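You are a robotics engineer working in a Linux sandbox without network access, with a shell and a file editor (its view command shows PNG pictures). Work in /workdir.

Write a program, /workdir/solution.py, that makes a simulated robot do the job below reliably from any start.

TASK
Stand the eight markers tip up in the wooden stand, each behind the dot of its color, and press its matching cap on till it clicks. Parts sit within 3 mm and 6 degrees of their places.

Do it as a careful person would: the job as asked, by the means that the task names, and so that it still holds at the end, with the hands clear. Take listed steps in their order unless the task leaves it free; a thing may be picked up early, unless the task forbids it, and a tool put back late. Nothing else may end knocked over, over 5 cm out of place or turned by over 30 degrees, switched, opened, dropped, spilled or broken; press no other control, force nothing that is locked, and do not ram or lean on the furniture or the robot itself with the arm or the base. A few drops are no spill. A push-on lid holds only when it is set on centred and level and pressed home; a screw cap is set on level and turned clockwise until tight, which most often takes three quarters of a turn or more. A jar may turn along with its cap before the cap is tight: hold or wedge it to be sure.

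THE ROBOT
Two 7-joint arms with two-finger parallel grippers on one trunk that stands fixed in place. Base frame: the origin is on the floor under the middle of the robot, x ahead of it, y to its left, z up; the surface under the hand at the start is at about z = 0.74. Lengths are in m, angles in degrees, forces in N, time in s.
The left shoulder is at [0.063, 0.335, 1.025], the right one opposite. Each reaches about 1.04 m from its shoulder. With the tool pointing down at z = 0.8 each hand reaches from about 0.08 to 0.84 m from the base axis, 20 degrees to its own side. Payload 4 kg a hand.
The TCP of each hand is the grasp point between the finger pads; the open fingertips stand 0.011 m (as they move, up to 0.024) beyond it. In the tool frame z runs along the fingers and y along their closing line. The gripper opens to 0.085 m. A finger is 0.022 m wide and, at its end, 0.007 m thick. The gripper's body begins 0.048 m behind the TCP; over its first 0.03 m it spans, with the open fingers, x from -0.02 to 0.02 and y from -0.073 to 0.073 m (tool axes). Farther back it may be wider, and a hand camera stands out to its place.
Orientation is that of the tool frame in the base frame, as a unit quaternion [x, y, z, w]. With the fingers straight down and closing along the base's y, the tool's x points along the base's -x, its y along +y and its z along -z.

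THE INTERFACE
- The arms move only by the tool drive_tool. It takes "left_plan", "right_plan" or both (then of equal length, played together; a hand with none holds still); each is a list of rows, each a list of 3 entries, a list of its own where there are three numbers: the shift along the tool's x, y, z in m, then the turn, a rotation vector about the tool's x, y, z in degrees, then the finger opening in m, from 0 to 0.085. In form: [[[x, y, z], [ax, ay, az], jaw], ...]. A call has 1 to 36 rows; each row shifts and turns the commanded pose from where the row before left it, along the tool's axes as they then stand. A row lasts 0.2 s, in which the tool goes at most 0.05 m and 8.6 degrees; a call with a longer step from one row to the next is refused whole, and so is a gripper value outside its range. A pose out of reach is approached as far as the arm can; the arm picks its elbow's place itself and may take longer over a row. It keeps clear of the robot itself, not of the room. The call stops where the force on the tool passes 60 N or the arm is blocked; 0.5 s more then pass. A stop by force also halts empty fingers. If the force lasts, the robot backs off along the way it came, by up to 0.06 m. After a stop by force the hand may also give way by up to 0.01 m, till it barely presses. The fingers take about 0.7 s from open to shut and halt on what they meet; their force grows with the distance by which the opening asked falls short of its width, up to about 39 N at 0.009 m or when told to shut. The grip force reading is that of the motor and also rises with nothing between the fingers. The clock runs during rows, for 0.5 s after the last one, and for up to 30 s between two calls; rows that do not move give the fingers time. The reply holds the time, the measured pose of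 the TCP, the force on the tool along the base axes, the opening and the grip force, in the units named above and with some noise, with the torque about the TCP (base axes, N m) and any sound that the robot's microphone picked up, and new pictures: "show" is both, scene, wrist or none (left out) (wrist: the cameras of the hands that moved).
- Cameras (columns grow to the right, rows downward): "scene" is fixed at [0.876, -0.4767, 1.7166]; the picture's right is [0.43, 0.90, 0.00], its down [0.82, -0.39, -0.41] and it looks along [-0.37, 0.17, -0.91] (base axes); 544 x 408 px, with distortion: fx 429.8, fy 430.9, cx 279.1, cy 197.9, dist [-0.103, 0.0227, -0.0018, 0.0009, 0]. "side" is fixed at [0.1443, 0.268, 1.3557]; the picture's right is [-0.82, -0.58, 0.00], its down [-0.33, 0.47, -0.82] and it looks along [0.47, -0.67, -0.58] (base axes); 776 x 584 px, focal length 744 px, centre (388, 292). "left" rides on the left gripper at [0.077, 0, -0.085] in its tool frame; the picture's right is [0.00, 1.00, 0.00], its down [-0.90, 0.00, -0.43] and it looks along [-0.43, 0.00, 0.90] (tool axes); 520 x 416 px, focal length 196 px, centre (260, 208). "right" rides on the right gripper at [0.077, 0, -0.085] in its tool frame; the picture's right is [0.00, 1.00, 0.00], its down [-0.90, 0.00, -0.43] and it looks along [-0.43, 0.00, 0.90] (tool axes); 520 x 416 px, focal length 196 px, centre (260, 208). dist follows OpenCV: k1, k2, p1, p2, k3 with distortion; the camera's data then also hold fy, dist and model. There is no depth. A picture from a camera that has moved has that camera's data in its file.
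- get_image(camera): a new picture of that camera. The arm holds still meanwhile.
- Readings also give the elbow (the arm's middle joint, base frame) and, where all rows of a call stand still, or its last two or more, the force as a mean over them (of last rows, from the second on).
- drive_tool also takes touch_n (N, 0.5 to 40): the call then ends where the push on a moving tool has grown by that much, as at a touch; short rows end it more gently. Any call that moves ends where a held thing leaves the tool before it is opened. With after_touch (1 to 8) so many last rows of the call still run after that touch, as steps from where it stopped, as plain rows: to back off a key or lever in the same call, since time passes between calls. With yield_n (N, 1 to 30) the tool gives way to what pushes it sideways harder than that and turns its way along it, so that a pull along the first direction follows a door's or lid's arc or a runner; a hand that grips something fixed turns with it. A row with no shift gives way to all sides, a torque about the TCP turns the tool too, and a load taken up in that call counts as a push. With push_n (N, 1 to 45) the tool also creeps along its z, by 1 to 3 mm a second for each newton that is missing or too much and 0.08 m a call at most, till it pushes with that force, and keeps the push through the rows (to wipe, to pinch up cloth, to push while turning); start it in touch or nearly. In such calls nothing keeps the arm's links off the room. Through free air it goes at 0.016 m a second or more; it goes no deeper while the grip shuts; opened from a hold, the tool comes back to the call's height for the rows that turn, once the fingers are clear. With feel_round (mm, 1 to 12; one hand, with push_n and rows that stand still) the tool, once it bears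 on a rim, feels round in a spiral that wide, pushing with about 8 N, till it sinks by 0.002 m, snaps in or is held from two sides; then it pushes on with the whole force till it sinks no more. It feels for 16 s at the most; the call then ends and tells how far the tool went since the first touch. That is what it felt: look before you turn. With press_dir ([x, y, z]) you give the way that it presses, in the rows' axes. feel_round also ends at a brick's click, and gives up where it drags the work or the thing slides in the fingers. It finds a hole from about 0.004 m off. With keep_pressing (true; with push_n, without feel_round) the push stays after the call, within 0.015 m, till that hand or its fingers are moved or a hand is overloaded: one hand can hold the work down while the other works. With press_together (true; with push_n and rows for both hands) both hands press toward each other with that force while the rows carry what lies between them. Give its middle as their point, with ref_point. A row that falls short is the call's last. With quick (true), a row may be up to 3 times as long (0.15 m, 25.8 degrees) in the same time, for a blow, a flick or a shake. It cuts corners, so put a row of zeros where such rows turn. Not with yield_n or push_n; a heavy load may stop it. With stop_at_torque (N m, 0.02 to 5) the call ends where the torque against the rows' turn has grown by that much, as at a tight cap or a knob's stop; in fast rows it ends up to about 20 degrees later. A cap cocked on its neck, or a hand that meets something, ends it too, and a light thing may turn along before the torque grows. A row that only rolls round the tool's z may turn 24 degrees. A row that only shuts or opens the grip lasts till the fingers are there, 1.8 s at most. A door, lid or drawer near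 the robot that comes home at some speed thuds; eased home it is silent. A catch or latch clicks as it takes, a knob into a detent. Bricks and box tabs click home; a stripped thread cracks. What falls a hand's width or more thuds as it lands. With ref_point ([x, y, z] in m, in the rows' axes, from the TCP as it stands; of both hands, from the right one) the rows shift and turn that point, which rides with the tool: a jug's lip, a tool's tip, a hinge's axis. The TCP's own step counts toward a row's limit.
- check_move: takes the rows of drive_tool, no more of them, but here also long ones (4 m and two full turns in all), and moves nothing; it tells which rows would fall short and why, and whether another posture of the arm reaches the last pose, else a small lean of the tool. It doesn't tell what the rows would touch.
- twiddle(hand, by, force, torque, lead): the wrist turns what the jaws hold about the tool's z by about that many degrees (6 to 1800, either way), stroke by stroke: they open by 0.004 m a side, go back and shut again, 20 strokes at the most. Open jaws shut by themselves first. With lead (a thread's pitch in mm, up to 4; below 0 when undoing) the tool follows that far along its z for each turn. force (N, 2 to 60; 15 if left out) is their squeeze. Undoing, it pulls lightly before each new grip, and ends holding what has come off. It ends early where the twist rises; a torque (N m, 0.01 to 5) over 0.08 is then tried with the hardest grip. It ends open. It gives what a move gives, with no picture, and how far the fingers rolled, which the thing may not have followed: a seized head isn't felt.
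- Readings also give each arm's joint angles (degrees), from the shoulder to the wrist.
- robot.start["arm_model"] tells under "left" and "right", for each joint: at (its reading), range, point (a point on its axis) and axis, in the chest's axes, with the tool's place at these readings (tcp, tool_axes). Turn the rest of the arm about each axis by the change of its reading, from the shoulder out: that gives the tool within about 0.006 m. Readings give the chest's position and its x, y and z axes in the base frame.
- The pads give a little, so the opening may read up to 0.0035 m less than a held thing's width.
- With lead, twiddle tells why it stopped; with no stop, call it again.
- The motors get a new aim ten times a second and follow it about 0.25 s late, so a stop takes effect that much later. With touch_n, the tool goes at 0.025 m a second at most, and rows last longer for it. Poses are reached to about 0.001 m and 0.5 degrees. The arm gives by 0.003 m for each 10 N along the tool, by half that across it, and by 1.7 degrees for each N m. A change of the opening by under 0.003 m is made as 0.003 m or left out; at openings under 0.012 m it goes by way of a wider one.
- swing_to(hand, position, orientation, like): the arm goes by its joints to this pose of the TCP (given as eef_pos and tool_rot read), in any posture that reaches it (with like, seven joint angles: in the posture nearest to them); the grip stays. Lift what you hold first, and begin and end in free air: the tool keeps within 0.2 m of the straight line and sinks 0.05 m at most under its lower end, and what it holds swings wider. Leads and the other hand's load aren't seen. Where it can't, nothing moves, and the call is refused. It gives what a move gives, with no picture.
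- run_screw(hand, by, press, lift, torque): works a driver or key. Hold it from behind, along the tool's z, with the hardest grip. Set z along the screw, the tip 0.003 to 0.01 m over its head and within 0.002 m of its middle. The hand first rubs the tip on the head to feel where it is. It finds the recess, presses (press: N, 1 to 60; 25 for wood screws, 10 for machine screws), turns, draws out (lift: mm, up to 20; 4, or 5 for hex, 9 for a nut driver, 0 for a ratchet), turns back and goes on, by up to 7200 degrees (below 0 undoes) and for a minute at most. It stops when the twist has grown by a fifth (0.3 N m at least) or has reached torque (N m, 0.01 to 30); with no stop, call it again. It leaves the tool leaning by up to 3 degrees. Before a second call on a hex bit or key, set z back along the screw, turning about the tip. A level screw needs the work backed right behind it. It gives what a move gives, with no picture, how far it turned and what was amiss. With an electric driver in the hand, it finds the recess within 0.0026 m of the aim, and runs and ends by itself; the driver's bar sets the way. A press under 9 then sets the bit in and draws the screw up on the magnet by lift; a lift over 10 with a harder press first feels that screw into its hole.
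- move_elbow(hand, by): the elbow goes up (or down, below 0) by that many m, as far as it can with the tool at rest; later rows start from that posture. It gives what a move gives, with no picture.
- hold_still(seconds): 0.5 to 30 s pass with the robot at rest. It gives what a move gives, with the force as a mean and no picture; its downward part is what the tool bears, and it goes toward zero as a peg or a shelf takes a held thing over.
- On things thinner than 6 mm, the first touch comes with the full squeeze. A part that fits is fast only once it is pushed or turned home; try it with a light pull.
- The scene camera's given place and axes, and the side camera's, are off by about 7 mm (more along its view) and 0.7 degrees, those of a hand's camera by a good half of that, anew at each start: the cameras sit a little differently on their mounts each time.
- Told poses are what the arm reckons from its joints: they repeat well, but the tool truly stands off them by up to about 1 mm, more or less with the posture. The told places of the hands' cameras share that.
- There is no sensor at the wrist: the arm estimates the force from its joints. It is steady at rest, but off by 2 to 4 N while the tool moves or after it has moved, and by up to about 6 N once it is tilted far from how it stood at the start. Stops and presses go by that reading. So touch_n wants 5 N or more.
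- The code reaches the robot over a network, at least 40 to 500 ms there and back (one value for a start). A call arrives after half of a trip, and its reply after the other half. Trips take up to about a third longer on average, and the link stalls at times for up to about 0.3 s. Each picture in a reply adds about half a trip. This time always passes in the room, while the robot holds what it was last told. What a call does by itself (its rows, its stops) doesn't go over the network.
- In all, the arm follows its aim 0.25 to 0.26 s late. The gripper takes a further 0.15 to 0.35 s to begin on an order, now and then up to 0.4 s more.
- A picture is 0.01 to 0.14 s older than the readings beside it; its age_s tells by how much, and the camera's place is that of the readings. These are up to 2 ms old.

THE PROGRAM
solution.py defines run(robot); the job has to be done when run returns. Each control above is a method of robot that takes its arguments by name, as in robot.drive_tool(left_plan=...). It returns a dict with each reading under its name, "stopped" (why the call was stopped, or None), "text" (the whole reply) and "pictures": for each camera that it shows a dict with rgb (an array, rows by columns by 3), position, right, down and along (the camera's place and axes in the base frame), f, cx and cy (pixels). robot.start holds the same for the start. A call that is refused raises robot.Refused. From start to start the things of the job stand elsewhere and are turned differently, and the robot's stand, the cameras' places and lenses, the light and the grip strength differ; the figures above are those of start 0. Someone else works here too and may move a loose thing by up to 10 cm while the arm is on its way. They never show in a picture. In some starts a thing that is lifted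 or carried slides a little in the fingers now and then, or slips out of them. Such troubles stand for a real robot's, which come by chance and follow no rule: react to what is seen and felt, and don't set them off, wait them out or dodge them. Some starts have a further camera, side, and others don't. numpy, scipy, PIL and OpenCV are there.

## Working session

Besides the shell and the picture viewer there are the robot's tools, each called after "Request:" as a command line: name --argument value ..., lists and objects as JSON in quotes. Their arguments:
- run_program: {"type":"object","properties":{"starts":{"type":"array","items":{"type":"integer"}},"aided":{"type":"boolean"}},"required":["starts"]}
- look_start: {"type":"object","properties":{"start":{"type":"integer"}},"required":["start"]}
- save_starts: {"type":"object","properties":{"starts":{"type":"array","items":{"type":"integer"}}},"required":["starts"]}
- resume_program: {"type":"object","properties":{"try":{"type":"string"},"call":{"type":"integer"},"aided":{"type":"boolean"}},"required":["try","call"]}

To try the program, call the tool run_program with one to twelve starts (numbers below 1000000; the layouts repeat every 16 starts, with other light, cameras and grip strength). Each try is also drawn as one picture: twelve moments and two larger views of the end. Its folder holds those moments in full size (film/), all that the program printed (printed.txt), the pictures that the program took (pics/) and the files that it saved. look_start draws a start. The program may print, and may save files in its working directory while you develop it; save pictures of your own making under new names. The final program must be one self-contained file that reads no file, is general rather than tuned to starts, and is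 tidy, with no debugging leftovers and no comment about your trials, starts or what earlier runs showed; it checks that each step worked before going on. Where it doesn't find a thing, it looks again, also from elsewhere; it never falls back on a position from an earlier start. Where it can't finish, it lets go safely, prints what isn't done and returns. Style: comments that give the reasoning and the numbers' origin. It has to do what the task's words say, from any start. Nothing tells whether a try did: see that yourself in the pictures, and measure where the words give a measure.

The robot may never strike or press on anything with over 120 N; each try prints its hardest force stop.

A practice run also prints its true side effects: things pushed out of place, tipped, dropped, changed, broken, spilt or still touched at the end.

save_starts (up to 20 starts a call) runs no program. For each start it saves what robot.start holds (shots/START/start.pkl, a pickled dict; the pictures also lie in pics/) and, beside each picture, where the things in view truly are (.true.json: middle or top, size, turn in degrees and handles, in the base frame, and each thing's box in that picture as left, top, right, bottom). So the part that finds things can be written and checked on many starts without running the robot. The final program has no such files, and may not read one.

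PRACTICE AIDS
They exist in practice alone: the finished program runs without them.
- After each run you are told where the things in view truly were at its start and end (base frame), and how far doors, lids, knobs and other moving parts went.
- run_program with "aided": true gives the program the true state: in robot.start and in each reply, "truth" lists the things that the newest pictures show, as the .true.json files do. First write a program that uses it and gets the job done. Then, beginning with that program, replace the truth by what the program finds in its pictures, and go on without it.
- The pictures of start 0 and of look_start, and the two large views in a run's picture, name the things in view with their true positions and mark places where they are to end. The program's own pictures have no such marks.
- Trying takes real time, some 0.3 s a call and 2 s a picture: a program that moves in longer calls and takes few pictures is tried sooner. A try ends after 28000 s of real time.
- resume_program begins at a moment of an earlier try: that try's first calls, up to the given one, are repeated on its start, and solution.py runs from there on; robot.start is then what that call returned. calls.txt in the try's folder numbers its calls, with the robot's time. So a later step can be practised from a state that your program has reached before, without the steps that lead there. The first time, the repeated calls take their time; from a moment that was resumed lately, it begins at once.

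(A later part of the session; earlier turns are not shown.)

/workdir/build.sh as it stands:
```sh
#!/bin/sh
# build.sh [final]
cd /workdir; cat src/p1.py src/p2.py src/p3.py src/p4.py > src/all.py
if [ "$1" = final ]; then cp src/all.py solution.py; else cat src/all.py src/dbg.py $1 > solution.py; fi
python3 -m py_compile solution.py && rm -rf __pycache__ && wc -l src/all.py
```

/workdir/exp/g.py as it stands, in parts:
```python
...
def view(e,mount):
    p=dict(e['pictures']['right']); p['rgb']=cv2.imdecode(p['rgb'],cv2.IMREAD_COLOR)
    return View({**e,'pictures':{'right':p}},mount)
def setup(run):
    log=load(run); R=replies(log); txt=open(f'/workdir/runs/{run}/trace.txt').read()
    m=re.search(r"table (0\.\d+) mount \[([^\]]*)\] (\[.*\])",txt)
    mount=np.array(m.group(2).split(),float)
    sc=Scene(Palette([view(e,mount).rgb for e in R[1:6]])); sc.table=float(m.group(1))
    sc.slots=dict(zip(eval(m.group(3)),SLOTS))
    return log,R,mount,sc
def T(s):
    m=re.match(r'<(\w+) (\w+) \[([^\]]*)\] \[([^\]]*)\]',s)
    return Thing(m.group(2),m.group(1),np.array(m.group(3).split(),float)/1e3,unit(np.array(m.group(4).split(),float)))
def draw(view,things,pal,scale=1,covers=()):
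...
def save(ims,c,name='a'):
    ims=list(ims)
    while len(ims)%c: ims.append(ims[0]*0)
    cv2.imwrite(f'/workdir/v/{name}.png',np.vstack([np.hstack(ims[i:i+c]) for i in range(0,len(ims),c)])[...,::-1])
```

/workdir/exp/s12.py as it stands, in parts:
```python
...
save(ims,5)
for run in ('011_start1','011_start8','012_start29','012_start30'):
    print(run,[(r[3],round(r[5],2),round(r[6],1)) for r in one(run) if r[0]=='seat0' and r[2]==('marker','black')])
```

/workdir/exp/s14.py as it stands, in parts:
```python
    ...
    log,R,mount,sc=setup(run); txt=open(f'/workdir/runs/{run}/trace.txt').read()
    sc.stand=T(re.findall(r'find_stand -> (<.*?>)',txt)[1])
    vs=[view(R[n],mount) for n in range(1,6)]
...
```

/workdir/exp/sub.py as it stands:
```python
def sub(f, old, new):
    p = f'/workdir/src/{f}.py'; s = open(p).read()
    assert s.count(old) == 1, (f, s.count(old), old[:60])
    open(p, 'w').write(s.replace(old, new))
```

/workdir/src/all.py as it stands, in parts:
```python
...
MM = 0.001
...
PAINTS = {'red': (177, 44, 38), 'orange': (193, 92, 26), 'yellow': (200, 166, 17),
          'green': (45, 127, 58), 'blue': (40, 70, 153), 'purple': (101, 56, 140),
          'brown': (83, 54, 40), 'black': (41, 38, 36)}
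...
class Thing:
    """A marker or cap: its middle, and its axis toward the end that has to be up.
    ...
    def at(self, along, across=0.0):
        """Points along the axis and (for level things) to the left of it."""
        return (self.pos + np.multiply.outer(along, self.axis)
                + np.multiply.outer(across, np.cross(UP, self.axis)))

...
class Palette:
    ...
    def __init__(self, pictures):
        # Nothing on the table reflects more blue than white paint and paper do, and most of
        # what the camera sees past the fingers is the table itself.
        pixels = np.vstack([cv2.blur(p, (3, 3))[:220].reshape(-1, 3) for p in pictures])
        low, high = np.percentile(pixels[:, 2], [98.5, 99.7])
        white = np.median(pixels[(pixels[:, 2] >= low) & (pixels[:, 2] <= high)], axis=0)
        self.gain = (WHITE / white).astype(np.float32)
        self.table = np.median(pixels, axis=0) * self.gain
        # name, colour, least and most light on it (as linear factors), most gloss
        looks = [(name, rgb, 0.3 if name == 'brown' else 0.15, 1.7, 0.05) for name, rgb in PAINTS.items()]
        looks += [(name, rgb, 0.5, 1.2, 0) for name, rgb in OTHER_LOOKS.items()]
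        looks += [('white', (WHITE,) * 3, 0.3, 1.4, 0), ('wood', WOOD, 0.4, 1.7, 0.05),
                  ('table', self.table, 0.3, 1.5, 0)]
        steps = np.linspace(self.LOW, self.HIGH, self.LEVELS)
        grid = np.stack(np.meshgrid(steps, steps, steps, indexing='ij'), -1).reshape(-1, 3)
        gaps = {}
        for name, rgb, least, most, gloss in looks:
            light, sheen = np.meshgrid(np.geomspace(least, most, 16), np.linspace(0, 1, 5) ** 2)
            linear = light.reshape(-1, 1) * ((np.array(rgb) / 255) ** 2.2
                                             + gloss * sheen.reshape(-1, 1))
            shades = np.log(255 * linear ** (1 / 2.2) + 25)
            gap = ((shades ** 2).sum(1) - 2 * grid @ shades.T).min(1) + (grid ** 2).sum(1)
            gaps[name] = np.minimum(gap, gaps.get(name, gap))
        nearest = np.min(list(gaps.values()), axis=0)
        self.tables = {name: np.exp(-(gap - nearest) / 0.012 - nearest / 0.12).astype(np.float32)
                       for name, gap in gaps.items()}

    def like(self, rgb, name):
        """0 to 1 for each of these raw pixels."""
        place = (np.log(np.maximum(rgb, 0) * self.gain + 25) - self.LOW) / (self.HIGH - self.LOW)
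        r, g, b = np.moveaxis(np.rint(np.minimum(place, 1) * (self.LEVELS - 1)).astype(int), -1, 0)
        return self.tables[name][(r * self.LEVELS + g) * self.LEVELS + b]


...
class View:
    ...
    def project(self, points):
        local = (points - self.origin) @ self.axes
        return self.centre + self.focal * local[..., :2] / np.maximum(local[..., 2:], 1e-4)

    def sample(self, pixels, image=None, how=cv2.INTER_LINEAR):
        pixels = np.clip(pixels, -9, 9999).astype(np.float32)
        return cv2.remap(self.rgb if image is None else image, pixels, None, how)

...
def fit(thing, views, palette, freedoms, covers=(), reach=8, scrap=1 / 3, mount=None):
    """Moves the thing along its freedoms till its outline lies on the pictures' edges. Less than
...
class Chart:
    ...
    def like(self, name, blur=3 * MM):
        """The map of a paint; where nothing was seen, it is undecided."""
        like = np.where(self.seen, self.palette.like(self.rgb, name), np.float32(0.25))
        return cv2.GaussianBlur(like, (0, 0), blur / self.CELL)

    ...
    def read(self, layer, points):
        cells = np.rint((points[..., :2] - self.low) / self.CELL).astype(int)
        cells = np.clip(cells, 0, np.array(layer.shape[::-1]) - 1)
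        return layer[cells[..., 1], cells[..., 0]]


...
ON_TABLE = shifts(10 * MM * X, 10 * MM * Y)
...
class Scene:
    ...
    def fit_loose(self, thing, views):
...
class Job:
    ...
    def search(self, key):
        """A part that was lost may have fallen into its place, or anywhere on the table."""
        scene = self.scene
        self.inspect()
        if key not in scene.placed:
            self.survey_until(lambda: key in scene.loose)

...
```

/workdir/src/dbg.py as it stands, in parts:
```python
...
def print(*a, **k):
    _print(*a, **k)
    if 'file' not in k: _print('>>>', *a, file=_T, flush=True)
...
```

Request:
run_program --starts '[32,33,34,35,38,39,40,45]'

```text
start 32: the program ran to its end; ended at 1236 s after 669 calls; force stops 0; side effects: none; picture: runs/013_start32/film.png
truly, at the start (base frame, m): marker stand middle [0.585, -0.375, 0.756], turned -88.0 degrees; red marker middle [0.593, -0.108, 0.76], turned -90.0 degrees; orange marker middle [0.593, -0.611, 0.76], turned -90.0 degrees; yellow marker middle [0.593, -0.014, 0.76], turned -90.0 degrees; green marker middle [0.593, -0.155, 0.76], turned -90.0 degrees; blue marker middle [0.593, -0.658, 0.76], turned -90.0 degrees; purple marker middle [0.593, -0.061, 0.76], turned -90.0 degrees; brown marker middle [0.593, -0.705, 0.76], turned -90.0 degrees; black marker middle [0.593, -0.564, 0.76], turned -90.0 degrees; red marker cap middle [0.719, -0.404, 0.749], turned 23.0 degrees; orange marker cap middle [0.722, -0.226, 0.759], turned -78.0 degrees; yellow marker cap middle [0.711, -0.346, 0.759], turned -92.0 degrees; green marker cap middle [0.724, -0.511, 0.759], turned -72.0 degrees; blue marker cap middle [0.705, -0.308, 0.759], turned -109.0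 degrees; purple marker cap middle [0.667, -0.492, 0.749], turned 142.0 degrees; brown marker cap middle [0.683, -0.243, 0.759], turned -108.0 degrees
truly, at the end (base frame, m): marker stand middle [0.586, -0.375, 0.756], turned -88.0 degrees; red marker middle [0.59, -0.248, 0.807], turned -60.0 degrees; orange marker middle [0.591, -0.284, 0.807], turned 19.0 degrees; yellow marker middle [0.592, -0.32, 0.807], turned -36.0 degrees; green marker middle [0.594, -0.357, 0.807], turned -61.0 degrees; blue marker middle [0.595, -0.392, 0.807], turned -35.0 degrees; purple marker middle [0.596, -0.429, 0.807], turned -78.0 degrees; brown marker middle [0.597, -0.465, 0.807], turned -36.0 degrees; black marker middle [0.598, -0.5, 0.807], turned -19.0 degrees; red marker cap middle [0.59, -0.248, 0.86], turned -59.0 degrees; orange marker cap middle [0.591, -0.284, 0.86], turned -95.0 degrees; yellow marker cap middle [0.592, -0.32, 0.86], turned -92.0 degrees; green marker cap middle [0.594, -0.357, 0.86], turned -75.0 degrees; blue marker cap middle [0.595, -0.392, 0.86], turned -138.0 degrees; purple marker cap middle [0.596, -0.429, 0.86], turned -106.0 degrees; brown marker cap middle [0.597, -0.465, 0.86], turned -107.0 degrees
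orange marker: the orange marker slipped out
All eight markers stand, with their caps on.
calls [669, 129] real 876 cpu 30

start 33: the program ran to its end; ended at 940 s after 572 calls; force stops 0; side effects: none; picture: runs/013_start33/film.png
truly, at the start (base frame, m): marker stand middle [0.594, -0.367, 0.756], turned -92.0 degrees; red marker middle [0.593, -0.108, 0.76], turned -90.0 degrees; orange marker middle [0.593, -0.611, 0.76], turned -90.0 degrees; yellow marker middle [0.593, -0.014, 0.76], turned -90.0 degrees; green marker middle [0.593, -0.155, 0.76], turned -90.0 degrees; blue marker middle [0.593, -0.658, 0.76], turned -90.0 degrees; purple marker middle [0.593, -0.061, 0.76], turned -90.0 degrees; brown marker middle [0.593, -0.705, 0.76], turned -90.0 degrees; black marker middle [0.593, -0.564, 0.76], turned -90.0 degrees; red marker cap middle [0.674, -0.442, 0.759], turned -98.0 degrees; orange marker cap middle [0.717, -0.269, 0.749], turned -144.0 degrees; yellow marker cap middle [0.72, -0.365, 0.759], turned -81.0 degrees; green marker cap middle [0.712, -0.465, 0.759], turned -81.0 degrees; blue marker cap middle [0.726, -0.172, 0.759], turned -72.0 degrees; purple marker cap middle [0.66, -0.513, 0.759], turned -83.0 degrees; brown marker cap middle [0.726, -0.318, 0.759], turned -113.0 degrees
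truly, at the end (base frame, m): marker stand middle [0.594, -0.367, 0.756], turned -92.0 degrees; red marker middle [0.606, -0.241, 0.807], turned -49.0 degrees; orange marker middle [0.605, -0.277, 0.807], turned -52.0 degrees; yellow marker middle [0.604, -0.313, 0.807], turned -26.0 degrees; green marker middle [0.603, -0.349, 0.807], turned -101.0 degrees; blue marker middle [0.602, -0.385, 0.807], turned -62.0 degrees; purple marker middle [0.6, -0.421, 0.807], turned -87.0 degrees; brown marker middle [0.6, -0.457, 0.807], turned -63.0 degrees; black marker middle [0.599, -0.494, 0.807], turned -33.0 degrees; red marker cap middle [0.606, -0.241, 0.86], turned -173.0 degrees; orange marker cap middle [0.605, -0.277, 0.86], turned -120.0 degrees; yellow marker cap middle [0.604, -0.313, 0.86], turned -96.0 degrees; green marker cap middle [0.603, -0.349, 0.86], turned -96.0 degrees; blue marker cap middle [0.602, -0.385, 0.86], turned -73.0 degrees; purple marker cap middle [0.6, -0.421, 0.86], turned -143.0 degrees; brown marker cap middle [0.6, -0.457, 0.86], turned -128.0 degrees
green marker: the green marker slipped out
purple marker: it is not as it was
All eight markers stand, with their caps on.
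calls [572, 122] real 677 cpu 29

start 34: the program ran to its end; ended at 1306 s after 692 calls; force stops 0; side effects: none; picture: runs/013_start34/film.png
truly, at the start (base frame, m): marker stand middle [0.574, -0.372, 0.756], turned -95.0 degrees; red marker middle [0.593, -0.108, 0.76], turned -90.0 degrees; orange marker middle [0.593, -0.611, 0.76], turned -90.0 degrees; yellow marker middle [0.593, -0.014, 0.76], turned -90.0 degrees; green marker middle [0.593, -0.155, 0.76], turned -90.0 degrees; blue marker middle [0.593, -0.658, 0.76], turned -90.0 degrees; purple marker middle [0.593, -0.061, 0.76], turned -90.0 degrees; brown marker middle [0.593, -0.705, 0.76], turned -90.0 degrees; black marker middle [0.593, -0.564, 0.76], turned -90.0 degrees; red marker cap middle [0.676, -0.43, 0.759], turned -93.0 degrees; orange marker cap middle [0.659, -0.232, 0.749], turned -33.0 degrees; yellow marker cap middle [0.655, -0.338, 0.759], turned -98.0 degrees; green marker cap middle [0.671, -0.524, 0.759], turned -84.0 degrees; blue marker cap middle [0.655, -0.187, 0.759], turned -92.0 degrees; purple marker cap middle [0.652, -0.474, 0.749], turned -116.0 degrees; brown marker cap middle [0.651, -0.283, 0.759], turned -91.0 degrees
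truly, at the end (base frame, m): marker stand middle [0.574, -0.372, 0.756], turned -95.0 degrees; red marker middle [0.593, -0.247, 0.807], turned -60.0 degrees; orange marker middle [0.59, -0.283, 0.807], turned -18.0 degrees; yellow marker middle [0.586, -0.319, 0.807], turned -48.0 degrees; green marker middle [0.584, -0.355, 0.807], turned -63.0 degrees; blue marker middle [0.58, -0.39, 0.807], turned -63.0 degrees; purple marker middle [0.577, -0.426, 0.807], turned -86.0 degrees; brown marker middle [0.573, -0.462, 0.807], turned -34.0 degrees; black marker middle [0.57, -0.498, 0.807], turned -61.0 degrees; red marker cap middle [0.593, -0.247, 0.86], turned -105.0 degrees; orange marker cap middle [0.59, -0.283, 0.86], turned -88.0 degrees; yellow marker cap middle [0.586, -0.319, 0.86], turned 128.0 degrees; green marker cap middle [0.584, -0.355, 0.86], turned -84.0 degrees; blue marker cap middle [0.58, -0.39, 0.86], turned -106.0 degrees; purple marker cap middle [0.577, -0.426, 0.86], turned -59.0 degrees; brown marker cap middle [0.573, -0.462, 0.86], turned 179.0 degrees
red marker: the red marker slipped out
red marker: the red marker slipped out
All eight markers stand, with their caps on.
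calls [692, 136] real 913 cpu 34

start 35: the program ran to its end; ended at 1112 s after 666 calls; force stops 0; side effects: none; picture: runs/013_start35/film.png
truly, at the start (base frame, m): marker stand middle [0.526, -0.399, 0.756], turned -101.0 degrees; red marker middle [0.593, -0.158, 0.76], turned -90.0 degrees; orange marker middle [0.593, -0.661, 0.76], turned -90.0 degrees; yellow marker middle [0.593, -0.064, 0.76], turned -90.0 degrees; green marker middle [0.593, -0.205, 0.76], turned -90.0 degrees; blue marker middle [0.593, -0.708, 0.76], turned -90.0 degrees; purple marker middle [0.593, -0.111, 0.76], turned -90.0 degrees; brown marker middle [0.593, -0.755, 0.76], turned -90.0 degrees; black marker middle [0.593, -0.614, 0.76], turned -90.0 degrees; red marker cap middle [0.639, -0.485, 0.759], turned -84.0 degrees; orange marker cap middle [0.626, -0.262, 0.759], turned -111.0 degrees; yellow marker cap middle [0.681, -0.395, 0.759], turned -74.0 degrees; green marker cap middle [0.729, -0.48, 0.749], turned 23.0 degrees; blue marker cap middle [0.621, -0.317, 0.749], turned -7.0 degrees; purple marker cap middle [0.637, -0.577, 0.759], turned -66.0 degrees; brown marker cap middle [0.731, -0.4, 0.749], turned 136.0 degrees
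truly, at the end (base frame, m): marker stand middle [0.527, -0.399, 0.756], turned -101.0 degrees; red marker middle [0.557, -0.277, 0.807], turned -21.0 degrees; orange marker middle [0.551, -0.312, 0.807], turned -17.0 degrees; yellow marker middle [0.545, -0.347, 0.807], turned -71.0 degrees; green marker middle [0.538, -0.383, 0.807], turned -62.0 degrees; blue marker middle [0.531, -0.418, 0.807], turned -42.0 degrees; purple marker middle [0.524, -0.454, 0.807], turned -40.0 degrees; brown marker middle [0.517, -0.489, 0.807], turned -42.0 degrees; black marker middle [0.511, -0.524, 0.807], turned -35.0 degrees; red marker cap middle [0.557, -0.277, 0.86], turned -84.0 degrees; orange marker cap middle [0.551, -0.312, 0.86], turned -110.0 degrees; yellow marker cap middle [0.545, -0.347, 0.86], turned -45.0 degrees; green marker cap middle [0.538, -0.383, 0.86], turned -73.0 degrees; blue marker cap middle [0.531, -0.418, 0.86], turned -41.0 degrees; purple marker cap middle [0.524, -0.454, 0.86], turned -76.0 degrees; brown marker cap middle [0.517, -0.489, 0.86], turned -134.0 degrees
yellow marker: it is not as it was
All eight markers stand, with their caps on.
calls [666, 127] real 816 cpu 32

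start 38: the program ran to its end; ended at 1040 s after 631 calls; force stops 0; side effects: none; picture: runs/013_start38/film.png
truly, at the start (base frame, m): marker stand middle [0.576, -0.339, 0.756], turned -90.0 degrees; red marker middle [0.593, -0.108, 0.76], turned -90.0 degrees; orange marker middle [0.593, -0.611, 0.76], turned -90.0 degrees; yellow marker middle [0.593, -0.014, 0.76], turned -90.0 degrees; green marker middle [0.593, -0.155, 0.76], turned -90.0 degrees; blue marker middle [0.593, -0.658, 0.76], turned -90.0 degrees; purple marker middle [0.593, -0.061, 0.76], turned -90.0 degrees; brown marker middle [0.593, -0.705, 0.76], turned -90.0 degrees; black marker middle [0.593, -0.564, 0.76], turned -90.0 degrees; red marker cap middle [0.684, -0.434, 0.749], turned -45.0 degrees; orange marker cap middle [0.662, -0.247, 0.759], turned -101.0 degrees; yellow marker cap middle [0.711, -0.383, 0.759], turned -110.0 degrees; green marker cap middle [0.611, -0.521, 0.749], turned 174.0 degrees; blue marker cap middle [0.682, -0.158, 0.759], turned -116.0 degrees; purple marker cap middle [0.664, -0.509, 0.759], turned -121.0 degrees; brown marker cap middle [0.705, -0.34, 0.759], turned -118.0 degrees
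truly, at the end (base frame, m): marker stand middle [0.577, -0.339, 0.756], turned -90.0 degrees; red marker middle [0.584, -0.213, 0.807], turned -49.0 degrees; orange marker middle [0.584, -0.248, 0.807], turned -17.0 degrees; yellow marker middle [0.584, -0.284, 0.807], turned -16.0 degrees; green marker middle [0.585, -0.321, 0.807], turned -19.0 degrees; blue marker middle [0.585, -0.356, 0.807], turned -33.0 degrees; purple marker middle [0.585, -0.393, 0.807], turned -34.0 degrees; brown marker middle [0.585, -0.429, 0.807], turned -62.0 degrees; black marker middle [0.585, -0.465, 0.807], turned -34.0 degrees; red marker cap middle [0.584, -0.213, 0.86], turned -58.0 degrees; orange marker cap middle [0.584, -0.248, 0.86], turned -102.0 degrees; yellow marker cap middle [0.584, -0.284, 0.86], turned -108.0 degrees; green marker cap middle [0.585, -0.321, 0.86], turned -59.0 degrees; blue marker cap middle [0.585, -0.356, 0.86], turned -132.0 degrees; purple marker cap middle [0.585, -0.393, 0.86], turned -121.0 degrees; brown marker cap middle [0.585, -0.429, 0.86], turned -133.0 degrees
All eight markers stand, with their caps on.
calls [631, 118] real 753 cpu 27

start 39: the program ran to its end; ended at 1221 s after 731 calls; force stops 0; side effects: none; picture: runs/013_start39/film.png
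truly, at the start (base frame, m): marker stand middle [0.555, -0.338, 0.756], turned -93.0 degrees; red marker middle [0.593, -0.108, 0.76], turned -90.0 degrees; orange marker middle [0.593, -0.611, 0.76], turned -90.0 degrees; yellow marker middle [0.593, -0.014, 0.76], turned -90.0 degrees; green marker middle [0.593, -0.155, 0.76], turned -90.0 degrees; blue marker middle [0.593, -0.658, 0.76], turned -90.0 degrees; purple marker middle [0.593, -0.061, 0.76], turned -90.0 degrees; brown marker middle [0.593, -0.705, 0.76], turned -90.0 degrees; black marker middle [0.593, -0.564, 0.76], turned -90.0 degrees; red marker cap middle [0.694, -0.424, 0.759], turned -95.0 degrees; orange marker cap middle [0.726, -0.248, 0.749], turned 80.0 degrees; yellow marker cap middle [0.63, -0.244, 0.749], turned 3.0 degrees; green marker cap middle [0.639, -0.434, 0.759], turned -105.0 degrees; blue marker cap middle [0.721, -0.165, 0.759], turned -84.0 degrees; purple marker cap middle [0.636, -0.503, 0.759], turned -83.0 degrees; brown marker cap middle [0.712, -0.343, 0.759], turned -96.0 degrees
truly, at the end (base frame, m): marker stand middle [0.555, -0.338, 0.756], turned -93.0 degrees; red marker middle [0.57, -0.213, 0.807], turned -51.0 degrees; orange marker middle [0.568, -0.249, 0.807], turned -45.0 degrees; yellow marker middle [0.566, -0.284, 0.807], turned -71.0 degrees; green marker middle [0.564, -0.321, 0.807], turned -64.0 degrees; blue marker middle [0.563, -0.357, 0.807], turned -33.0 degrees; purple marker middle [0.561, -0.392, 0.807], turned -86.0 degrees; brown marker middle [0.559, -0.428, 0.807], turned -34.0 degrees; black marker middle [0.557, -0.465, 0.807], turned -34.0 degrees; red marker cap middle [0.57, -0.213, 0.86], turned -109.0 degrees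; orange marker cap middle [0.568, -0.249, 0.86], turned -86.0 degrees; yellow marker cap middle [0.566, -0.284, 0.86], turned -47.0 degrees; green marker cap middle [0.564, -0.321, 0.86], turned -105.0 degrees; blue marker cap middle [0.563, -0.357, 0.86], turned -83.0 degrees; purple marker cap middle [0.561, -0.392, 0.86], turned -82.0 degrees; brown marker cap middle [0.559, -0.428, 0.86], turned -96.0 degrees
orange cap: it is not as it was
yellow marker: it is not as it was
All eight markers stand, with their caps on.
calls [731, 176] real 842 cpu 38

start 40: the program ran to its end; ended at 1184 s after 705 calls; force stops 0; side effects: none; picture: runs/013_start40/film.png
truly, at the start (base frame, m): marker stand middle [0.531, -0.352, 0.756], turned 85.0 degrees; red marker middle [0.593, -0.108, 0.76], turned -90.0 degrees; orange marker middle [0.593, -0.611, 0.76], turned -90.0 degrees; yellow marker middle [0.593, -0.014, 0.76], turned -90.0 degrees; green marker middle [0.593, -0.155, 0.76], turned -90.0 degrees; blue marker middle [0.593, -0.658, 0.76], turned -90.0 degrees; purple marker middle [0.593, -0.061, 0.76], turned -90.0 degrees; brown marker middle [0.593, -0.705, 0.76], turned -90.0 degrees; black marker middle [0.593, -0.564, 0.76], turned -90.0 degrees; red marker cap middle [0.608, -0.484, 0.759], turned -66.0 degrees; orange marker cap middle [0.614, -0.361, 0.749], turned -80.0 degrees; yellow marker cap middle [0.702, -0.345, 0.749], turned 94.0 degrees; green marker cap middle [0.683, -0.54, 0.759], turned -68.0 degrees; blue marker cap middle [0.741, -0.194, 0.759], turned -63.0 degrees; purple marker cap middle [0.688, -0.469, 0.749], turned -77.0 degrees; brown marker cap middle [0.638, -0.281, 0.759], turned -60.0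 degrees
truly, at the end (base frame, m): marker stand middle [0.532, -0.352, 0.756], turned 86.0 degrees; red marker middle [0.514, -0.478, 0.807], turned -64.0 degrees; orange marker middle [0.516, -0.441, 0.807], turned -69.0 degrees; yellow marker middle [0.519, -0.405, 0.807], turned 49.0 degrees; green marker middle [0.522, -0.37, 0.807], turned -41.0 degrees; blue marker middle [0.525, -0.334, 0.807], turned -46.0 degrees; purple marker middle [0.527, -0.297, 0.807], turned -16.0 degrees; brown marker middle [0.53, -0.262, 0.807], turned -22.0 degrees; black marker middle [0.533, -0.226, 0.807], turned -71.0 degrees; red marker cap middle [0.514, -0.478, 0.86], turned -67.0 degrees; orange marker cap middle [0.516, -0.441, 0.86], turned -38.0 degrees; yellow marker cap middle [0.519, -0.405, 0.86], turned -93.0 degrees; green marker cap middle [0.522, -0.37, 0.86], turned -82.0 degrees; blue marker cap middle [0.525, -0.334, 0.86], turned -33.0 degrees; purple marker cap middle [0.527, -0.297, 0.86], turned -60.0 degrees; brown marker cap middle [0.53, -0.262, 0.86], turned -75.0 degrees
black marker: it is not as it was
yellow marker: the yellow marker slipped out
All eight markers stand, with their caps on.
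calls [705, 137] real 852 cpu 36

start 45: the program ran to its end; ended at 1107 s after 586 calls; force stops 0; side effects: none; picture: runs/013_start45/film.png
truly, at the start (base frame, m): marker stand middle [0.572, -0.362, 0.756], turned -101.0 degrees; red marker middle [0.593, -0.108, 0.76], turned -90.0 degrees; orange marker middle [0.593, -0.611, 0.76], turned -90.0 degrees; yellow marker middle [0.593, -0.014, 0.76], turned -90.0 degrees; green marker middle [0.593, -0.155, 0.76], turned -90.0 degrees; blue marker middle [0.593, -0.658, 0.76], turned -90.0 degrees; purple marker middle [0.593, -0.061, 0.76], turned -90.0 degrees; brown marker middle [0.593, -0.705, 0.76], turned -90.0 degrees; black marker middle [0.593, -0.564, 0.76], turned -90.0 degrees; red marker cap middle [0.676, -0.425, 0.759], turned -109.0 degrees; orange marker cap middle [0.679, -0.224, 0.759], turned -70.0 degrees; yellow marker cap middle [0.721, -0.394, 0.759], turned -100.0 degrees; green marker cap middle [0.739, -0.534, 0.759], turned -108.0 degrees; blue marker cap middle [0.746, -0.222, 0.759], turned -67.0 degrees; purple marker cap middle [0.679, -0.484, 0.749], turned -45.0 degrees; brown marker cap middle [0.673, -0.318, 0.759], turned -65.0 degrees
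truly, at the end (base frame, m): marker stand middle [0.573, -0.361, 0.756], turned -101.0 degrees; red marker middle [0.605, -0.24, 0.807], turned -16.0 degrees; orange marker middle [0.598, -0.274, 0.807], turned -19.0 degrees; yellow marker middle [0.591, -0.31, 0.807], turned -61.0 degrees; green marker middle [0.584, -0.346, 0.807], turned -65.0 degrees; blue marker middle [0.577, -0.381, 0.807], turned -32.0 degrees; purple marker middle [0.569, -0.416, 0.807], turned -65.0 degrees; brown marker middle [0.563, -0.452, 0.807], turned -38.0 degrees; black marker middle [0.555, -0.487, 0.807], turned -32.0 degrees; red marker cap middle [0.605, -0.24, 0.86], turned -108.0 degrees; orange marker cap middle [0.598, -0.274, 0.86], turned -71.0 degrees; yellow marker cap middle [0.591, -0.31, 0.86], turned -101.0 degrees; green marker cap middle [0.584, -0.346, 0.86], turned -102.0 degrees; blue marker cap middle [0.577, -0.381, 0.86], turned -77.0 degrees; purple marker cap middle [0.569, -0.416, 0.86], turned -44.0 degrees; brown marker cap middle [0.563, -0.452, 0.86], turned -130.0 degrees
All eight markers stand, with their caps on.
calls [586, 112] real 795 cpu 27
```

```bash
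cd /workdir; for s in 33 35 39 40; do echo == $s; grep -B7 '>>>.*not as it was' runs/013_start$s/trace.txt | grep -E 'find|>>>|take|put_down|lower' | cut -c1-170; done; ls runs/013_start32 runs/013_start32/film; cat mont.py
```

```text
== 33
   lower_to P([ 499.8 -403.1  764.1] [270.    0.5   0. ]) -> 0.0027 
take #272 [marker,purple]
   find_stand -> <wood stand [ 593.2 -365.8  771.8] [ 1.    -0.026  0.   ] q0.98>  [View62]
   find -> <purple marker [ 492.2 -401.5  748.2] [0.001 1.    0.   ] q0.94>  [View62][marker,purple]
>>> purple marker: it is not as it was
== 35
   lower_to P([ 360.1 -403.1  765. ] [270.    0.3   0. ]) -> 0.0022 
take #233 [marker,yellow]
   find_stand -> <wood stand [ 525.6 -398.5  771.9] [ 0.983 -0.185  0.   ] q0.98>  [View46]
   find -> <yellow marker [ 352.  -401.2  748.1] [0. 1. 0.] q0.95>  [View46][marker,yellow]
>>> yellow marker: it is not as it was
== 39
   find_stand -> <wood stand [ 554.7 -338.8  771.8] [ 0.999 -0.044  0.   ] q0.65>  [View56]
   lower_to P([ 399.9 -401.2  765.7] [90.  2.  0.]) -> 0.0006 
take #125 [cap,orange]
find_mouth #125 [cap,orange]
   find -> None  [View57][cap,orange]
>>> orange cap: it is not as it was
   lower_to P([ 419.9 -222.6  765.4] [270.    0.7   0. ]) -> 0.0034 
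take #305 [marker,yellow]
   find_stand -> <wood stand [ 555.1 -338.9  772.3] [ 0.999 -0.049  0.   ] q0.92>  [View95]
   find -> <yellow marker [ 413.4 -222.1  747.9] [0.004 1.    0.   ] q0.87>  [View95][marker,yellow]
>>> yellow marker: it is not as it was
== 40
   lower_to P([ 379.8 -363.4  765.6] [270.    0.4   0. ]) -> 0.0029 
take #161 [marker,black]
   find_stand -> <wood stand [ 530.3 -351.8  772.3] [-0.997  0.079  0.   ] q0.95>  [View32]
   find -> <black marker [ 372.1 -361.6  748.4] [0.005 1.    0.   ] q0.93>  [View32][marker,black]
>>> black marker: it is not as it was
runs/013_start32:
calls.txt
film
film.png
log.pkl
pics
printed.txt
solution.py
trace.txt

runs/013_start32/film:
00_0s.png
01_45s.png
02_89s.png
03_139s.png
04_195s.png
05_291s.png
06_454s.png
07_622s.png
08_813s.png
09_951s.png
10_1110s.png
11_1236s.png
import sys
from PIL import Image
def mont(files,out,cols=3,scale=1,crop=None):
    ims=[Image.open(f).convert('RGB') for f in files]
    if crop: ims=[i.crop(crop) for i in ims]
    if scale!=1: ims=[i.resize((int(i.size[0]*scale),int(i.size[1]*scale)),Image.BICUBIC) for i in ims]
    w,h=max(i.size[0] for i in ims),max(i.size[1] for i in ims)
    rows=(len(ims)+cols-1)//cols
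    M=Image.new('RGB',(w*cols,h*rows))
    for i,im in enumerate(ims): M.paste(im,((i%cols)*w,(i//cols)*h))
    M.save(out)
if __name__=='__main__':
    crop=None
    a=sys.argv[4:]
    if a[0].startswith('crop='): crop=tuple(map(int,a[0][5:].split(','))); a=a[1:]
    mont(a,sys.argv[1],int(sys.argv[2]),float(sys.argv[3]),crop)
```

```bash
cd /workdir && grep -n -A42 'find_mouth #125' runs/013_start39/trace.txt | cut -c1-160 | grep -v '^[0-9]*-   go' | head -30; grep -B14 'find_mouth #125' runs/013_start39/trace.txt | cut -c1-170;  python3 - <<'E'
exec(open('/workdir/exp/g.py').read())
log,R,mount,sc=setup('013_start39')
ims=[np.clip(view(R[n],mount).rgb,0,255).astype(np.uint8) for n in (55,56,57)]
save(ims,3)
E
python3 mont.py v/b.png 4 1 runs/013_start{32,33,34,35,38,39,40,45}/film/11_*; python3 -c "
from PIL import Image; print(Image.open('/workdir/v/b.png').size)"
```

```text
94:find_mouth #125 [cap,orange]
96-   find -> None  [View57][cap,orange]
97->>> orange cap: it is not as it was
98-recover #127
99-search #128 [cap,orange]
100-inspect #128
102-   find_stand -> <wood stand [ 555.  -338.8  772.1] [ 0.999 -0.046  0.   ] q0.98>  [View58]
104-   find_stand -> <wood stand [ 554.7 -338.6  772.3] [ 0.999 -0.042  0.   ] q0.72>  [View59]
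105-   is_seated [cap,red] [View58,View59] -> False <red cap [ 567.9 -213.   871.4] [ 0.001 -0.002  1.   ] q0.08>
106-   is_seated [marker,red] [View58,View59] -> False <red marker [ 568.2 -213.1  811.5] [ 0.004 -0.002  1.   ] q0.08>
107-   is_seated [cap,orange] [View58,View59] -> False <orange cap [ 566.5 -249.   859.6] [ 0. -0.  1.] q0.02>
108-   is_seated [marker,orange] [View58,View59] -> False <orange marker [ 566.3 -249.   795.8] [-0.001  0.001  1.   ] q0.06>
109-   is_seated [cap,yellow] [View58,View59] -> False <yellow cap [ 564.9 -285.1  852. ] [0.001 0.001 1.   ] q0.01>
110-   is_seated [marker,yellow] [View58,View59] -> False <yellow marker [ 564.9 -285.1  793.4] [-0.006 -0.007  1.   ] q0.06>
111-   is_seated [cap,green] [View58,View59] -> False <green cap [ 563.4 -321.   857.8] [0. 0. 1.] q0.01>
112-   is_seated [marker,green] [View58,View59] -> False <green marker [ 563.3 -320.9  796.7] [-0.003  0.004  1.   ] q0.04>
113-   is_seated [cap,blue] [View58,View59] -> False <blue cap [ 561.9 -356.9  858.3] [0. 0. 1.] q0.01>
114-   is_seated [marker,blue] [View58,View59] -> False <blue marker [ 561.9 -357.   812.1] [-0.001  0.     1.   ] q0.02>
115-   is_seated [cap,purple] [View58,View59] -> False <purple cap [ 560.3 -392.9  857.6] [ 0. -0.  1.] q0.01>
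116-   is_seated [marker,purple] [View58,View59] -> False <purple marker [ 560.4 -392.9  810.1] [0.002 0.001 1.   ] q0.03>
117-   is_seated [cap,brown] [View58,View59] -> False <brown cap [ 558.9 -428.8  863. ] [-0.  0.  1.] q0.02>
118-   is_seated [marker,brown] [View58,View59] -> False <brown marker [ 558.8 -428.9  793.6] [-0.002  0.     1.   ] q0.15>
119-   is_seated [cap,black] [View58,View59] -> False <black cap [ 557.4 -464.8  856.4] [-0.001 -0.001  1.   ] q0.04>
120-   is_seated [marker,black] [View58,View59] -> False <black marker [ 557.5 -464.7  806.6] [0.005 0.003 1.   ] q0.05>
121-survey_until #132 <function Job.search.<locals>.<lambda> at 0x7fefa5f1ed40>
127-   find_stand -> <wood stand [ 554.8 -338.8  771.9] [ 0.999 -0.044  0.   ] q0.79>  [View60,View61,View62,View63]
128-   find -> <red marker [ 592.5 -108.8  760.8] [ 1.    -0.003 -0.005] q0.80>  [View60,View61,View62,View63][marker,red]
129-   find -> <orange marker [ 592.1 -611.2  762.1] [ 1.    -0.005  0.009] q0.75>  [View60,View61,View62,View63][marker,orange]
130-   find -> <yellow marker [592.  -14.8 762.5] [ 1.    -0.002 -0.007] q0.69>  [View60,View61,View62,View63][marker,yellow]
131-   find -> <green marker [ 592.2 -155.8  760.3] [ 1.    -0.001 -0.003] q0.81>  [View60,View61,View62,View63][marker,green]
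   choose -> G(80,0,0) 
   go P([ 725.5 -248.4  820.4] [80.  0.  0.]) -> None J[23, 68, 52, 46, -47, 82, -88] t234.0
   find_stand -> <wood stand [ 555.  -338.4  772. ] [ 0.999 -0.046  0.   ] q0.98>  [View55]
   find -> <orange cap [ 725.6 -249.   748.9] [0.158 0.987 0.   ] q0.83>  [View55][cap,orange]
      #116 t240.9 [0.725, -0.2486, 0.7656] F [-0.4, -0.5, 0.4] w 0.0315 
   lower_to P([ 725.6 -249.   765.4] [80.9  0.   0. ]) -> 0.0002 
put_down #118
   choose -> [[ 0.4    -0.4     0.7399],90,0] 
   go P([ 400.  -399.7  820.6] [90.   0.1  0. ]) -> None J[27, 35, 54, 124, -44, 42, -33] t247.6
   grip View56 <orange cap [ 0.4 -0.  16.7] [-1.    -0.     0.002] q0.83> -> <orange cap [-0.5 -0.1 17.8] [-0.999 -0.     0.035] q0.97> 
   find_stand -> <wood stand [ 554.7 -338.8  771.8] [ 0.999 -0.044  0.   ] q0.65>  [View56]
      #123 t252.1 [0.4001, -0.4007, 0.7663] F [-0.6, 0.5, 2.7] w 0.0185 
   lower_to P([ 399.9 -401.2  765.7] [90.  2.  0.]) -> 0.0006 
take #125 [cap,orange]
find_mouth #125 [cap,orange]
(2560, 800)
```

View /workdir/v/a.png

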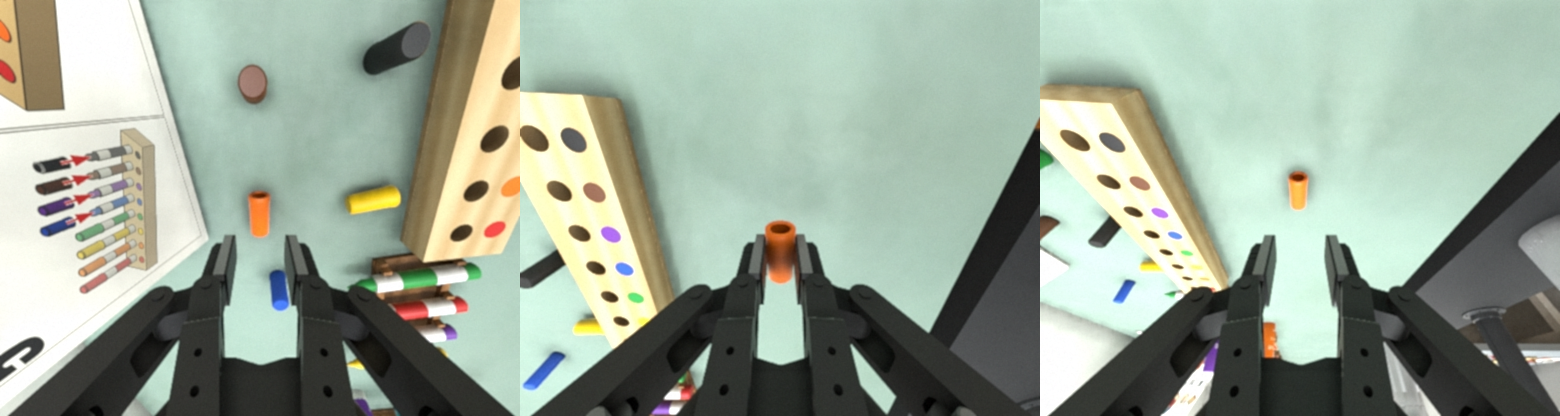

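```bash
cd /workdir && python3 - <<'E'
exec(open('/workdir/exp/g.py').read())
log,R,mount,sc=setup('013_start39')
v=view(R[57],mount)
sc.stand=T('<wood stand [ 554.7 -338.8  771.8] [ 0.999 -0.044  0.   ] q0.65>')
t=Thing('cap','orange',np.array([.400,-.401,.749]),Y)
f=sc.fit_loose(t,[v]); print(f, sc.palette.gain)
for a in (-10,0,10):
    px=v.sample(v.project(f.at(a*MM,np.linspace(-9,9,10)*MM))[None])[0]
    print(px.round().astype(int).tolist())
    for c in ('orange','yellow','wood'): print('  ',c,sc.palette.like(px,c).round(2))
print('table',v.rgb[150:200,300:340].mean((0,1)), sc.palette.table/sc.palette.gain)
# exposure spread of all views
for run in '013_start39','013_start32','012_start29':
    log,R,mount,sc=setup(run)
    r=[]
    for e in R[1:]:
        v=view(e,mount); px=v.rgb[:220:4,::4].reshape(-1,3); m=sc.palette.like(px,'table')>.5
        r.append(np.median(px[m,1])/(sc.palette.table/sc.palette.gain)[1])
    print(run,np.percentile(r,[0,5,25,50,75,95,100]), (sc.palette.table/sc.palette.gain))
E
```

```text
Thing(kind='cap', colour='orange', pos=array([ 0.403, -0.4  ,  0.749]), axis=array([-0.011,  1.   ,  0.   ]), quality=0.5434441878976588, sunk=0.0) [0.871 0.871 0.871]
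[[239, 190, 145], [253, 174, 82], [255, 182, 76], [255, 192, 101], [255, 198, 118], [255, 199, 119], [255, 187, 95], [255, 172, 70], [250, 169, 87], [224, 183, 144]]
   orange [0.   0.23 0.12 0.33 0.12 0.01 0.08 0.54 0.85 0.  ]
   yellow [0.03 0.85 0.88 0.76 0.76 0.84 0.85 0.83 0.21 0.01]
   wood [0.98 0.   0.   0.01 0.29 0.08 0.   0.   0.   0.98]
[[235, 196, 154], [252, 187, 102], [255, 189, 79], [255, 195, 82], [255, 196, 83], [255, 198, 84], [255, 188, 76], [250, 177, 73], [250, 182, 111], [213, 188, 157]]
   orange [0.   0.33 0.01 0.01 0.02 0.02 0.01 0.06 0.77 0.  ]
   yellow [0.01 0.76 0.96 0.96 0.93 0.93 0.96 0.9  0.13 0.01]
   wood [0.98 0.01 0.   0.   0.   0.   0.   0.   0.05 0.99]
[[240, 211, 171], [252, 194, 116], [251, 186, 81], [255, 196, 83], [255, 198, 84], [254, 195, 83], [253, 189, 78], [251, 180, 84], [250, 194, 137], [214, 203, 179]]
   orange [0.   0.12 0.01 0.02 0.02 0.02 0.01 0.23 0.   0.  ]
   yellow [0.01 0.76 0.96 0.93 0.93 0.93 0.96 0.85 0.13 0.  ]
   wood [0.99 0.29 0.   0.   0.   0.   0.   0.   0.87 0.91]
table [199.338 230.947 212.911] [185.667 210.    193.222]
013_start39 [0.833 0.895 0.948 0.981 1.038 1.102 1.167] [185.667 210.    193.222]
013_start32 [0.825 0.884 0.948 1.002 1.05  1.126 1.207] [129.778 146.667 130.667]
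012_start29 [0.781 0.863 0.949 0.987 1.031 1.107 1.156] [173.222 184.333 154.222]
```

```bash
cd /workdir && python3 exp/reg.py '013_start3[249]' > v/reg_before13.txt; python3 - <<'E'
exec(open('/workdir/exp/sub.py').read())
sub('p1',"""        # name, colour, least and most light on it (as linear factors), most gloss
        looks = [(name, rgb, 0.3 if name == 'brown' else 0.15, 1.7, 0.05) for name, rgb in PAINTS.items()]
""","""        # name, colour, least and most light on it (as linear factors), most gloss.
        # The warm paints change their hue in strong light, as their red reaches the camera's limit.
        looks = [(name, rgb, 0.3 if name == 'brown' else 0.15, 3.5 if rgb[0] > 150 else 1.7, 0.05)
                 for name, rgb in PAINTS.items()]
""")
sub('p1',"np.geomspace(least, most, 16)","np.geomspace(least, most, 20)")
sub('p1',"shades = np.log(255 * linear ** (1 / 2.2) + 25)","shades = np.log(255 * np.minimum(linear ** (1 / 2.2), self.gain) + 25)")
E
./build.sh; python3 exp/reg.py '013_start3[249]' > v/reg_after13.txt;  python3 exp/reg.py > v/reg_after.txt; for f in before13 after13 after; do echo == $f; grep -v -A0 -E '^seat1 far|^seat0 high|^farthest' v/reg_$f.txt | sed -n '1,4p;7,8p;10,11p' | cut -c1-330; done
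```

```text
1491 src/all.py
== before13
find cap red 0.56/0.77/0.96 ora 0.00/0.67/0.93 yel 0.67/0.75/0.89 gre 0.87/0.89/0.93 blu 0.88/0.89/0.97 pur 0.69/0.81/0.95 bro 0.73/0.74/0.93 bla 0.73/0.73/0.93
find marker red 0.78/0.78/0.85 ora 0.70/0.75/0.87 yel 0.70/0.70/0.85 gre 0.75/0.78/0.86 blu 0.86/0.87/0.92 pur 0.77/0.80/0.87 bro 0.78/0.80/0.85 bla 0.77/0.79/0.88
seat1 cap red 0.88/0.88/0.92 ora 0.80/0.82/0.92 yel 0.92/0.92/0.94 gre 0.94/0.94/0.97 blu 0.95/0.95/0.98 pur 0.97/0.97/0.98 bro 0.90/0.91/0.97 bla 0.82/0.84/0.96
seat1 marker red 0.66/0.66/0.69 ora 0.67/0.68/0.72 yel 0.64/0.65/0.75 gre 0.64/0.64/0.68 blu 0.68/0.68/0.68 pur 0.77/0.77/0.78 bro 0.61/0.62/0.67 bla 0.69/0.70/0.76
lowest
start39 orangec V57/1 q0.00 d2.1 w0.00; start32 redc V12/1 q0.56 d0.1 w0.00; start39 orangec V44/5 q0.67 d0.1 w0.00; start39 yellowc V60/5 q0.67 d0.1 w0.00; start39 orangec V65/1 q0.68 d0.1 w0.00; start32 purplec V18/1 q0.69 d0.1 w0.00; start39 orangem V88/1 q0.70 d0.0 w0.38yellow;
start39 orangec V57/1 q0.00 d2.1 w0.00; start39 yellowm V92/1 q0.79 d1.3 w0.00; start39 yellowm V93/1 q0.87 d0.7 w0.00; start34 redm V24/1 q0.88 d0.7 w0.00; start34 yellowm V54/1 q0.90 d0.7 w0.00; start39 redm V80/1 q0.85 d0.6 w0.00; start32 redm V24/1 q0.91 d0.6 w0.00;
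wrong
== after13
find cap red 0.57/0.77/0.96 ora 0.00/0.78/0.95 yel 0.73/0.80/0.91 gre 0.87/0.90/0.93 blu 0.88/0.89/0.97 pur 0.69/0.79/0.95 bro 0.73/0.74/0.93 bla 0.73/0.73/0.93
find marker red 0.79/0.81/0.85 ora 0.78/0.81/0.88 yel 0.74/0.75/0.87 gre 0.75/0.77/0.86 blu 0.87/0.87/0.92 pur 0.77/0.80/0.87 bro 0.78/0.80/0.85 bla 0.79/0.79/0.88
seat1 cap red 0.88/0.88/0.91 ora 0.95/0.95/0.96 yel 0.88/0.89/0.94 gre 0.95/0.95/0.97 blu 0.95/0.96/0.98 pur 0.97/0.98/0.98 bro 0.90/0.91/0.97 bla 0.85/0.86/0.96
seat1 marker red 0.66/0.67/0.69 ora 0.67/0.67/0.72 yel 0.65/0.66/0.75 gre 0.63/0.64/0.68 blu 0.65/0.66/0.68 pur 0.77/0.77/0.78 bro 0.63/0.63/0.67 bla 0.69/0.70/0.76
lowest
start39 orangec V57/1 q0.00 d2.1 w0.00; start32 redc V12/1 q0.57 d0.1 w0.00; start32 purplec V18/1 q0.69 d0.1 w0.00; start39 blackc V68/5 q0.73 d0.1 w0.00; start39 brownc V44/5 q0.73 d0.1 w0.00; start39 yellowc V60/5 q0.73 d0.0 w0.00; start39 blackc V44/5 q0.74 d0.0 w0.00;
start39 orangec V57/1 q0.00 d2.1 w0.00; start39 yellowm V92/1 q0.84 d1.3 w0.00; start39 yellowm V93/1 q0.88 d0.8 w0.00; start34 redm V24/1 q0.88 d0.7 w0.00; start34 yellowm V54/1 q0.90 d0.7 w0.00; start39 redm V80/1 q0.86 d0.7 w0.00; start32 redm V24/1 q0.91 d0.6 w0.00;
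wrong
== after
find cap red 0.70/0.79/0.94 ora 0.75/0.83/0.93 yel 0.72/0.82/0.91 gre 0.59/0.70/0.94 blu 0.74/0.82/0.95 pur 0.66/0.83/0.95 bro 0.57/0.65/0.90 bla 0.60/0.65/0.94
find marker red 0.79/0.80/0.90 ora 0.63/0.81/0.91 yel 0.52/0.76/0.90 gre 0.57/0.78/0.90 blu 0.67/0.80/0.92 pur 0.53/0.76/0.91 bro 0.61/0.78/0.86 bla 0.66/0.77/0.90
seat1 cap red 0.86/0.87/0.94 ora 0.80/0.82/0.96 yel 0.88/0.88/0.95 gre 0.91/0.92/0.97 blu 0.90/0.92/0.97 pur 0.89/0.91/0.98 bro 0.69/0.82/0.96 bla 0.77/0.85/0.97
seat1 marker red 0.60/0.63/0.74 ora 0.64/0.65/0.74 yel 0.61/0.63/0.77 gre 0.59/0.59/0.78 blu 0.66/0.68/0.78 pur 0.67/0.68/0.78 bro 0.57/0.64/0.72 bla 0.61/0.62/0.78
lowest
start29 yellowm V52/5 q0.52 d3.3 w0.17orange; start8 purplem V47/5 q0.53 d1.0 w0.00; start29 purplem V52/5 q0.54 d0.2 w0.17black; start8 purplem V41/5 q0.56 d0.2 w0.00; start29 greenm V52/5 q0.57 d0.2 w0.19black; start29 brownc V156/1 q0.57 d0.1 w0.00; start30 greenc V15/1 q0.59 d0.1 w0.00;
start29 yellowm V52/5 q0.52 d3.3 w0.17orange; start29 yellowm V61/5 q0.77 d3.1 w0.23orange; start25 brownm V1/5 q0.85 d2.2 w0.32black; start29 yellowm V66/5 q0.68 d2.2 w0.00; start5 brownm V128/1 q0.82 d2.2 w0.00; start3 orangem V36/1 q0.92 d2.1 w0.00; start30 orangem V71/1 q0.91 d2.1 w0.00;
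wrong
```

```bash
cd /workdir && grep -A1 '^wrong' v/reg_before13.txt v/reg_after13.txt v/reg_after.txt | cut -c1-380; python3 - <<'E'
exec(open('/workdir/exp/g.py').read())
ims=[]
for run,n,t in (('013_start39',57,Thing('cap','orange',np.array([.400,-.401,.749]),Y)),('013_start32',12,None),('012_start30',15,None),('013_start32',18,None)):
    log,R,mount,sc=setup(run); txt=open(f'/workdir/runs/{run}/trace.txt').read()
    v=view(R[n],mount)
    sc.stand=T(re.findall(r'find_stand -> (<.*?>)',txt)[1])
    t=t or T(re.search(r'find -> (<.*?>).*\[View%d\]'%n,txt).group(1))
    f=sc.fit_loose(t,[v]); print(f.colour,f.quality, [round(fit(replace(f,colour=c),[v],sc.palette,ON_TABLE,reach=2).quality,2) for c in PAINTS])
    im=draw(v,[f],sc.palette,5); x,y=(v.project(f.pos)*5).astype(int)
    im=np.pad(im,((300,300),(300,300),(0,0))); ims.append(im[y+300-170:y+300+170,x+300-170:x+300+170])
save(ims,4)
E
```

```text
v/reg_before13.txt:wrong
v/reg_before13.txt-start34 blackm V88/1 q0.93 d0.2 w0.38brown; start39 orangem V88/1 q0.70 d0.0 w0.38yellow; start34 blackm V1/5 q0.88 d0.2 w0.36brown; start32 blackm V82/1 q0.93 d0.1 w0.36brown; start32 blackm V34/5 q0.87 d0.1 w0.34brown; start32 blackm V1/5 q0.87 d0.2 w0.34brown; start34 brownm V82/1 q0.81 d0.1 w0.34black;
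--
v/reg_after13.txt:wrong
v/reg_after13.txt-start34 blackm V88/1 q0.93 d0.2 w0.38brown; start32 blackm V82/1 q0.93 d0.1 w0.36brown; start34 blackm V1/5 q0.88 d0.2 w0.35brown; start34 brownm V82/1 q0.81 d0.1 w0.34black; start32 blackm V34/5 q0.87 d0.1 w0.34brown; start32 blackm V1/5 q0.87 d0.2 w0.34brown; start34 blackm V37/5 q0.84 d0.1 w0.32brown;
--
v/reg_after.txt:wrong
v/reg_after.txt-start4 blackm V73/1 q0.88 d0.4 w0.53brown; start8 brownm V37/1 q0.86 d1.3 w0.48orange; start1 brownm V67/1 q0.84 d1.2 w0.47orange; start4 brownm V1/5 q0.83 d0.3 w0.46orange; start4 yellowm V37/1 q0.92 d1.0 w0.45orange; start8 brownm V1/5 q0.87 d0.3 w0.43orange; start29 brownm V52/5 q0.77 d0.2 w0.42orange;
orange 0.823719073723033 [0.09, 0.82, 0.13, 0.09, 0.09, 0.09, 0.09, 0.09]
red 0.5671093784462661 [0.59, 0.08, 0.06, 0.06, 0.06, 0.06, 0.06, 0.06]
green 0.5909794359623121 [0.06, 0.06, 0.06, 0.59, 0.06, 0.06, 0.06, 0.06]
purple 0.6874332600637764 [0.09, 0.09, 0.09, 0.09, 0.09, 0.69, 0.08, 0.12]
```

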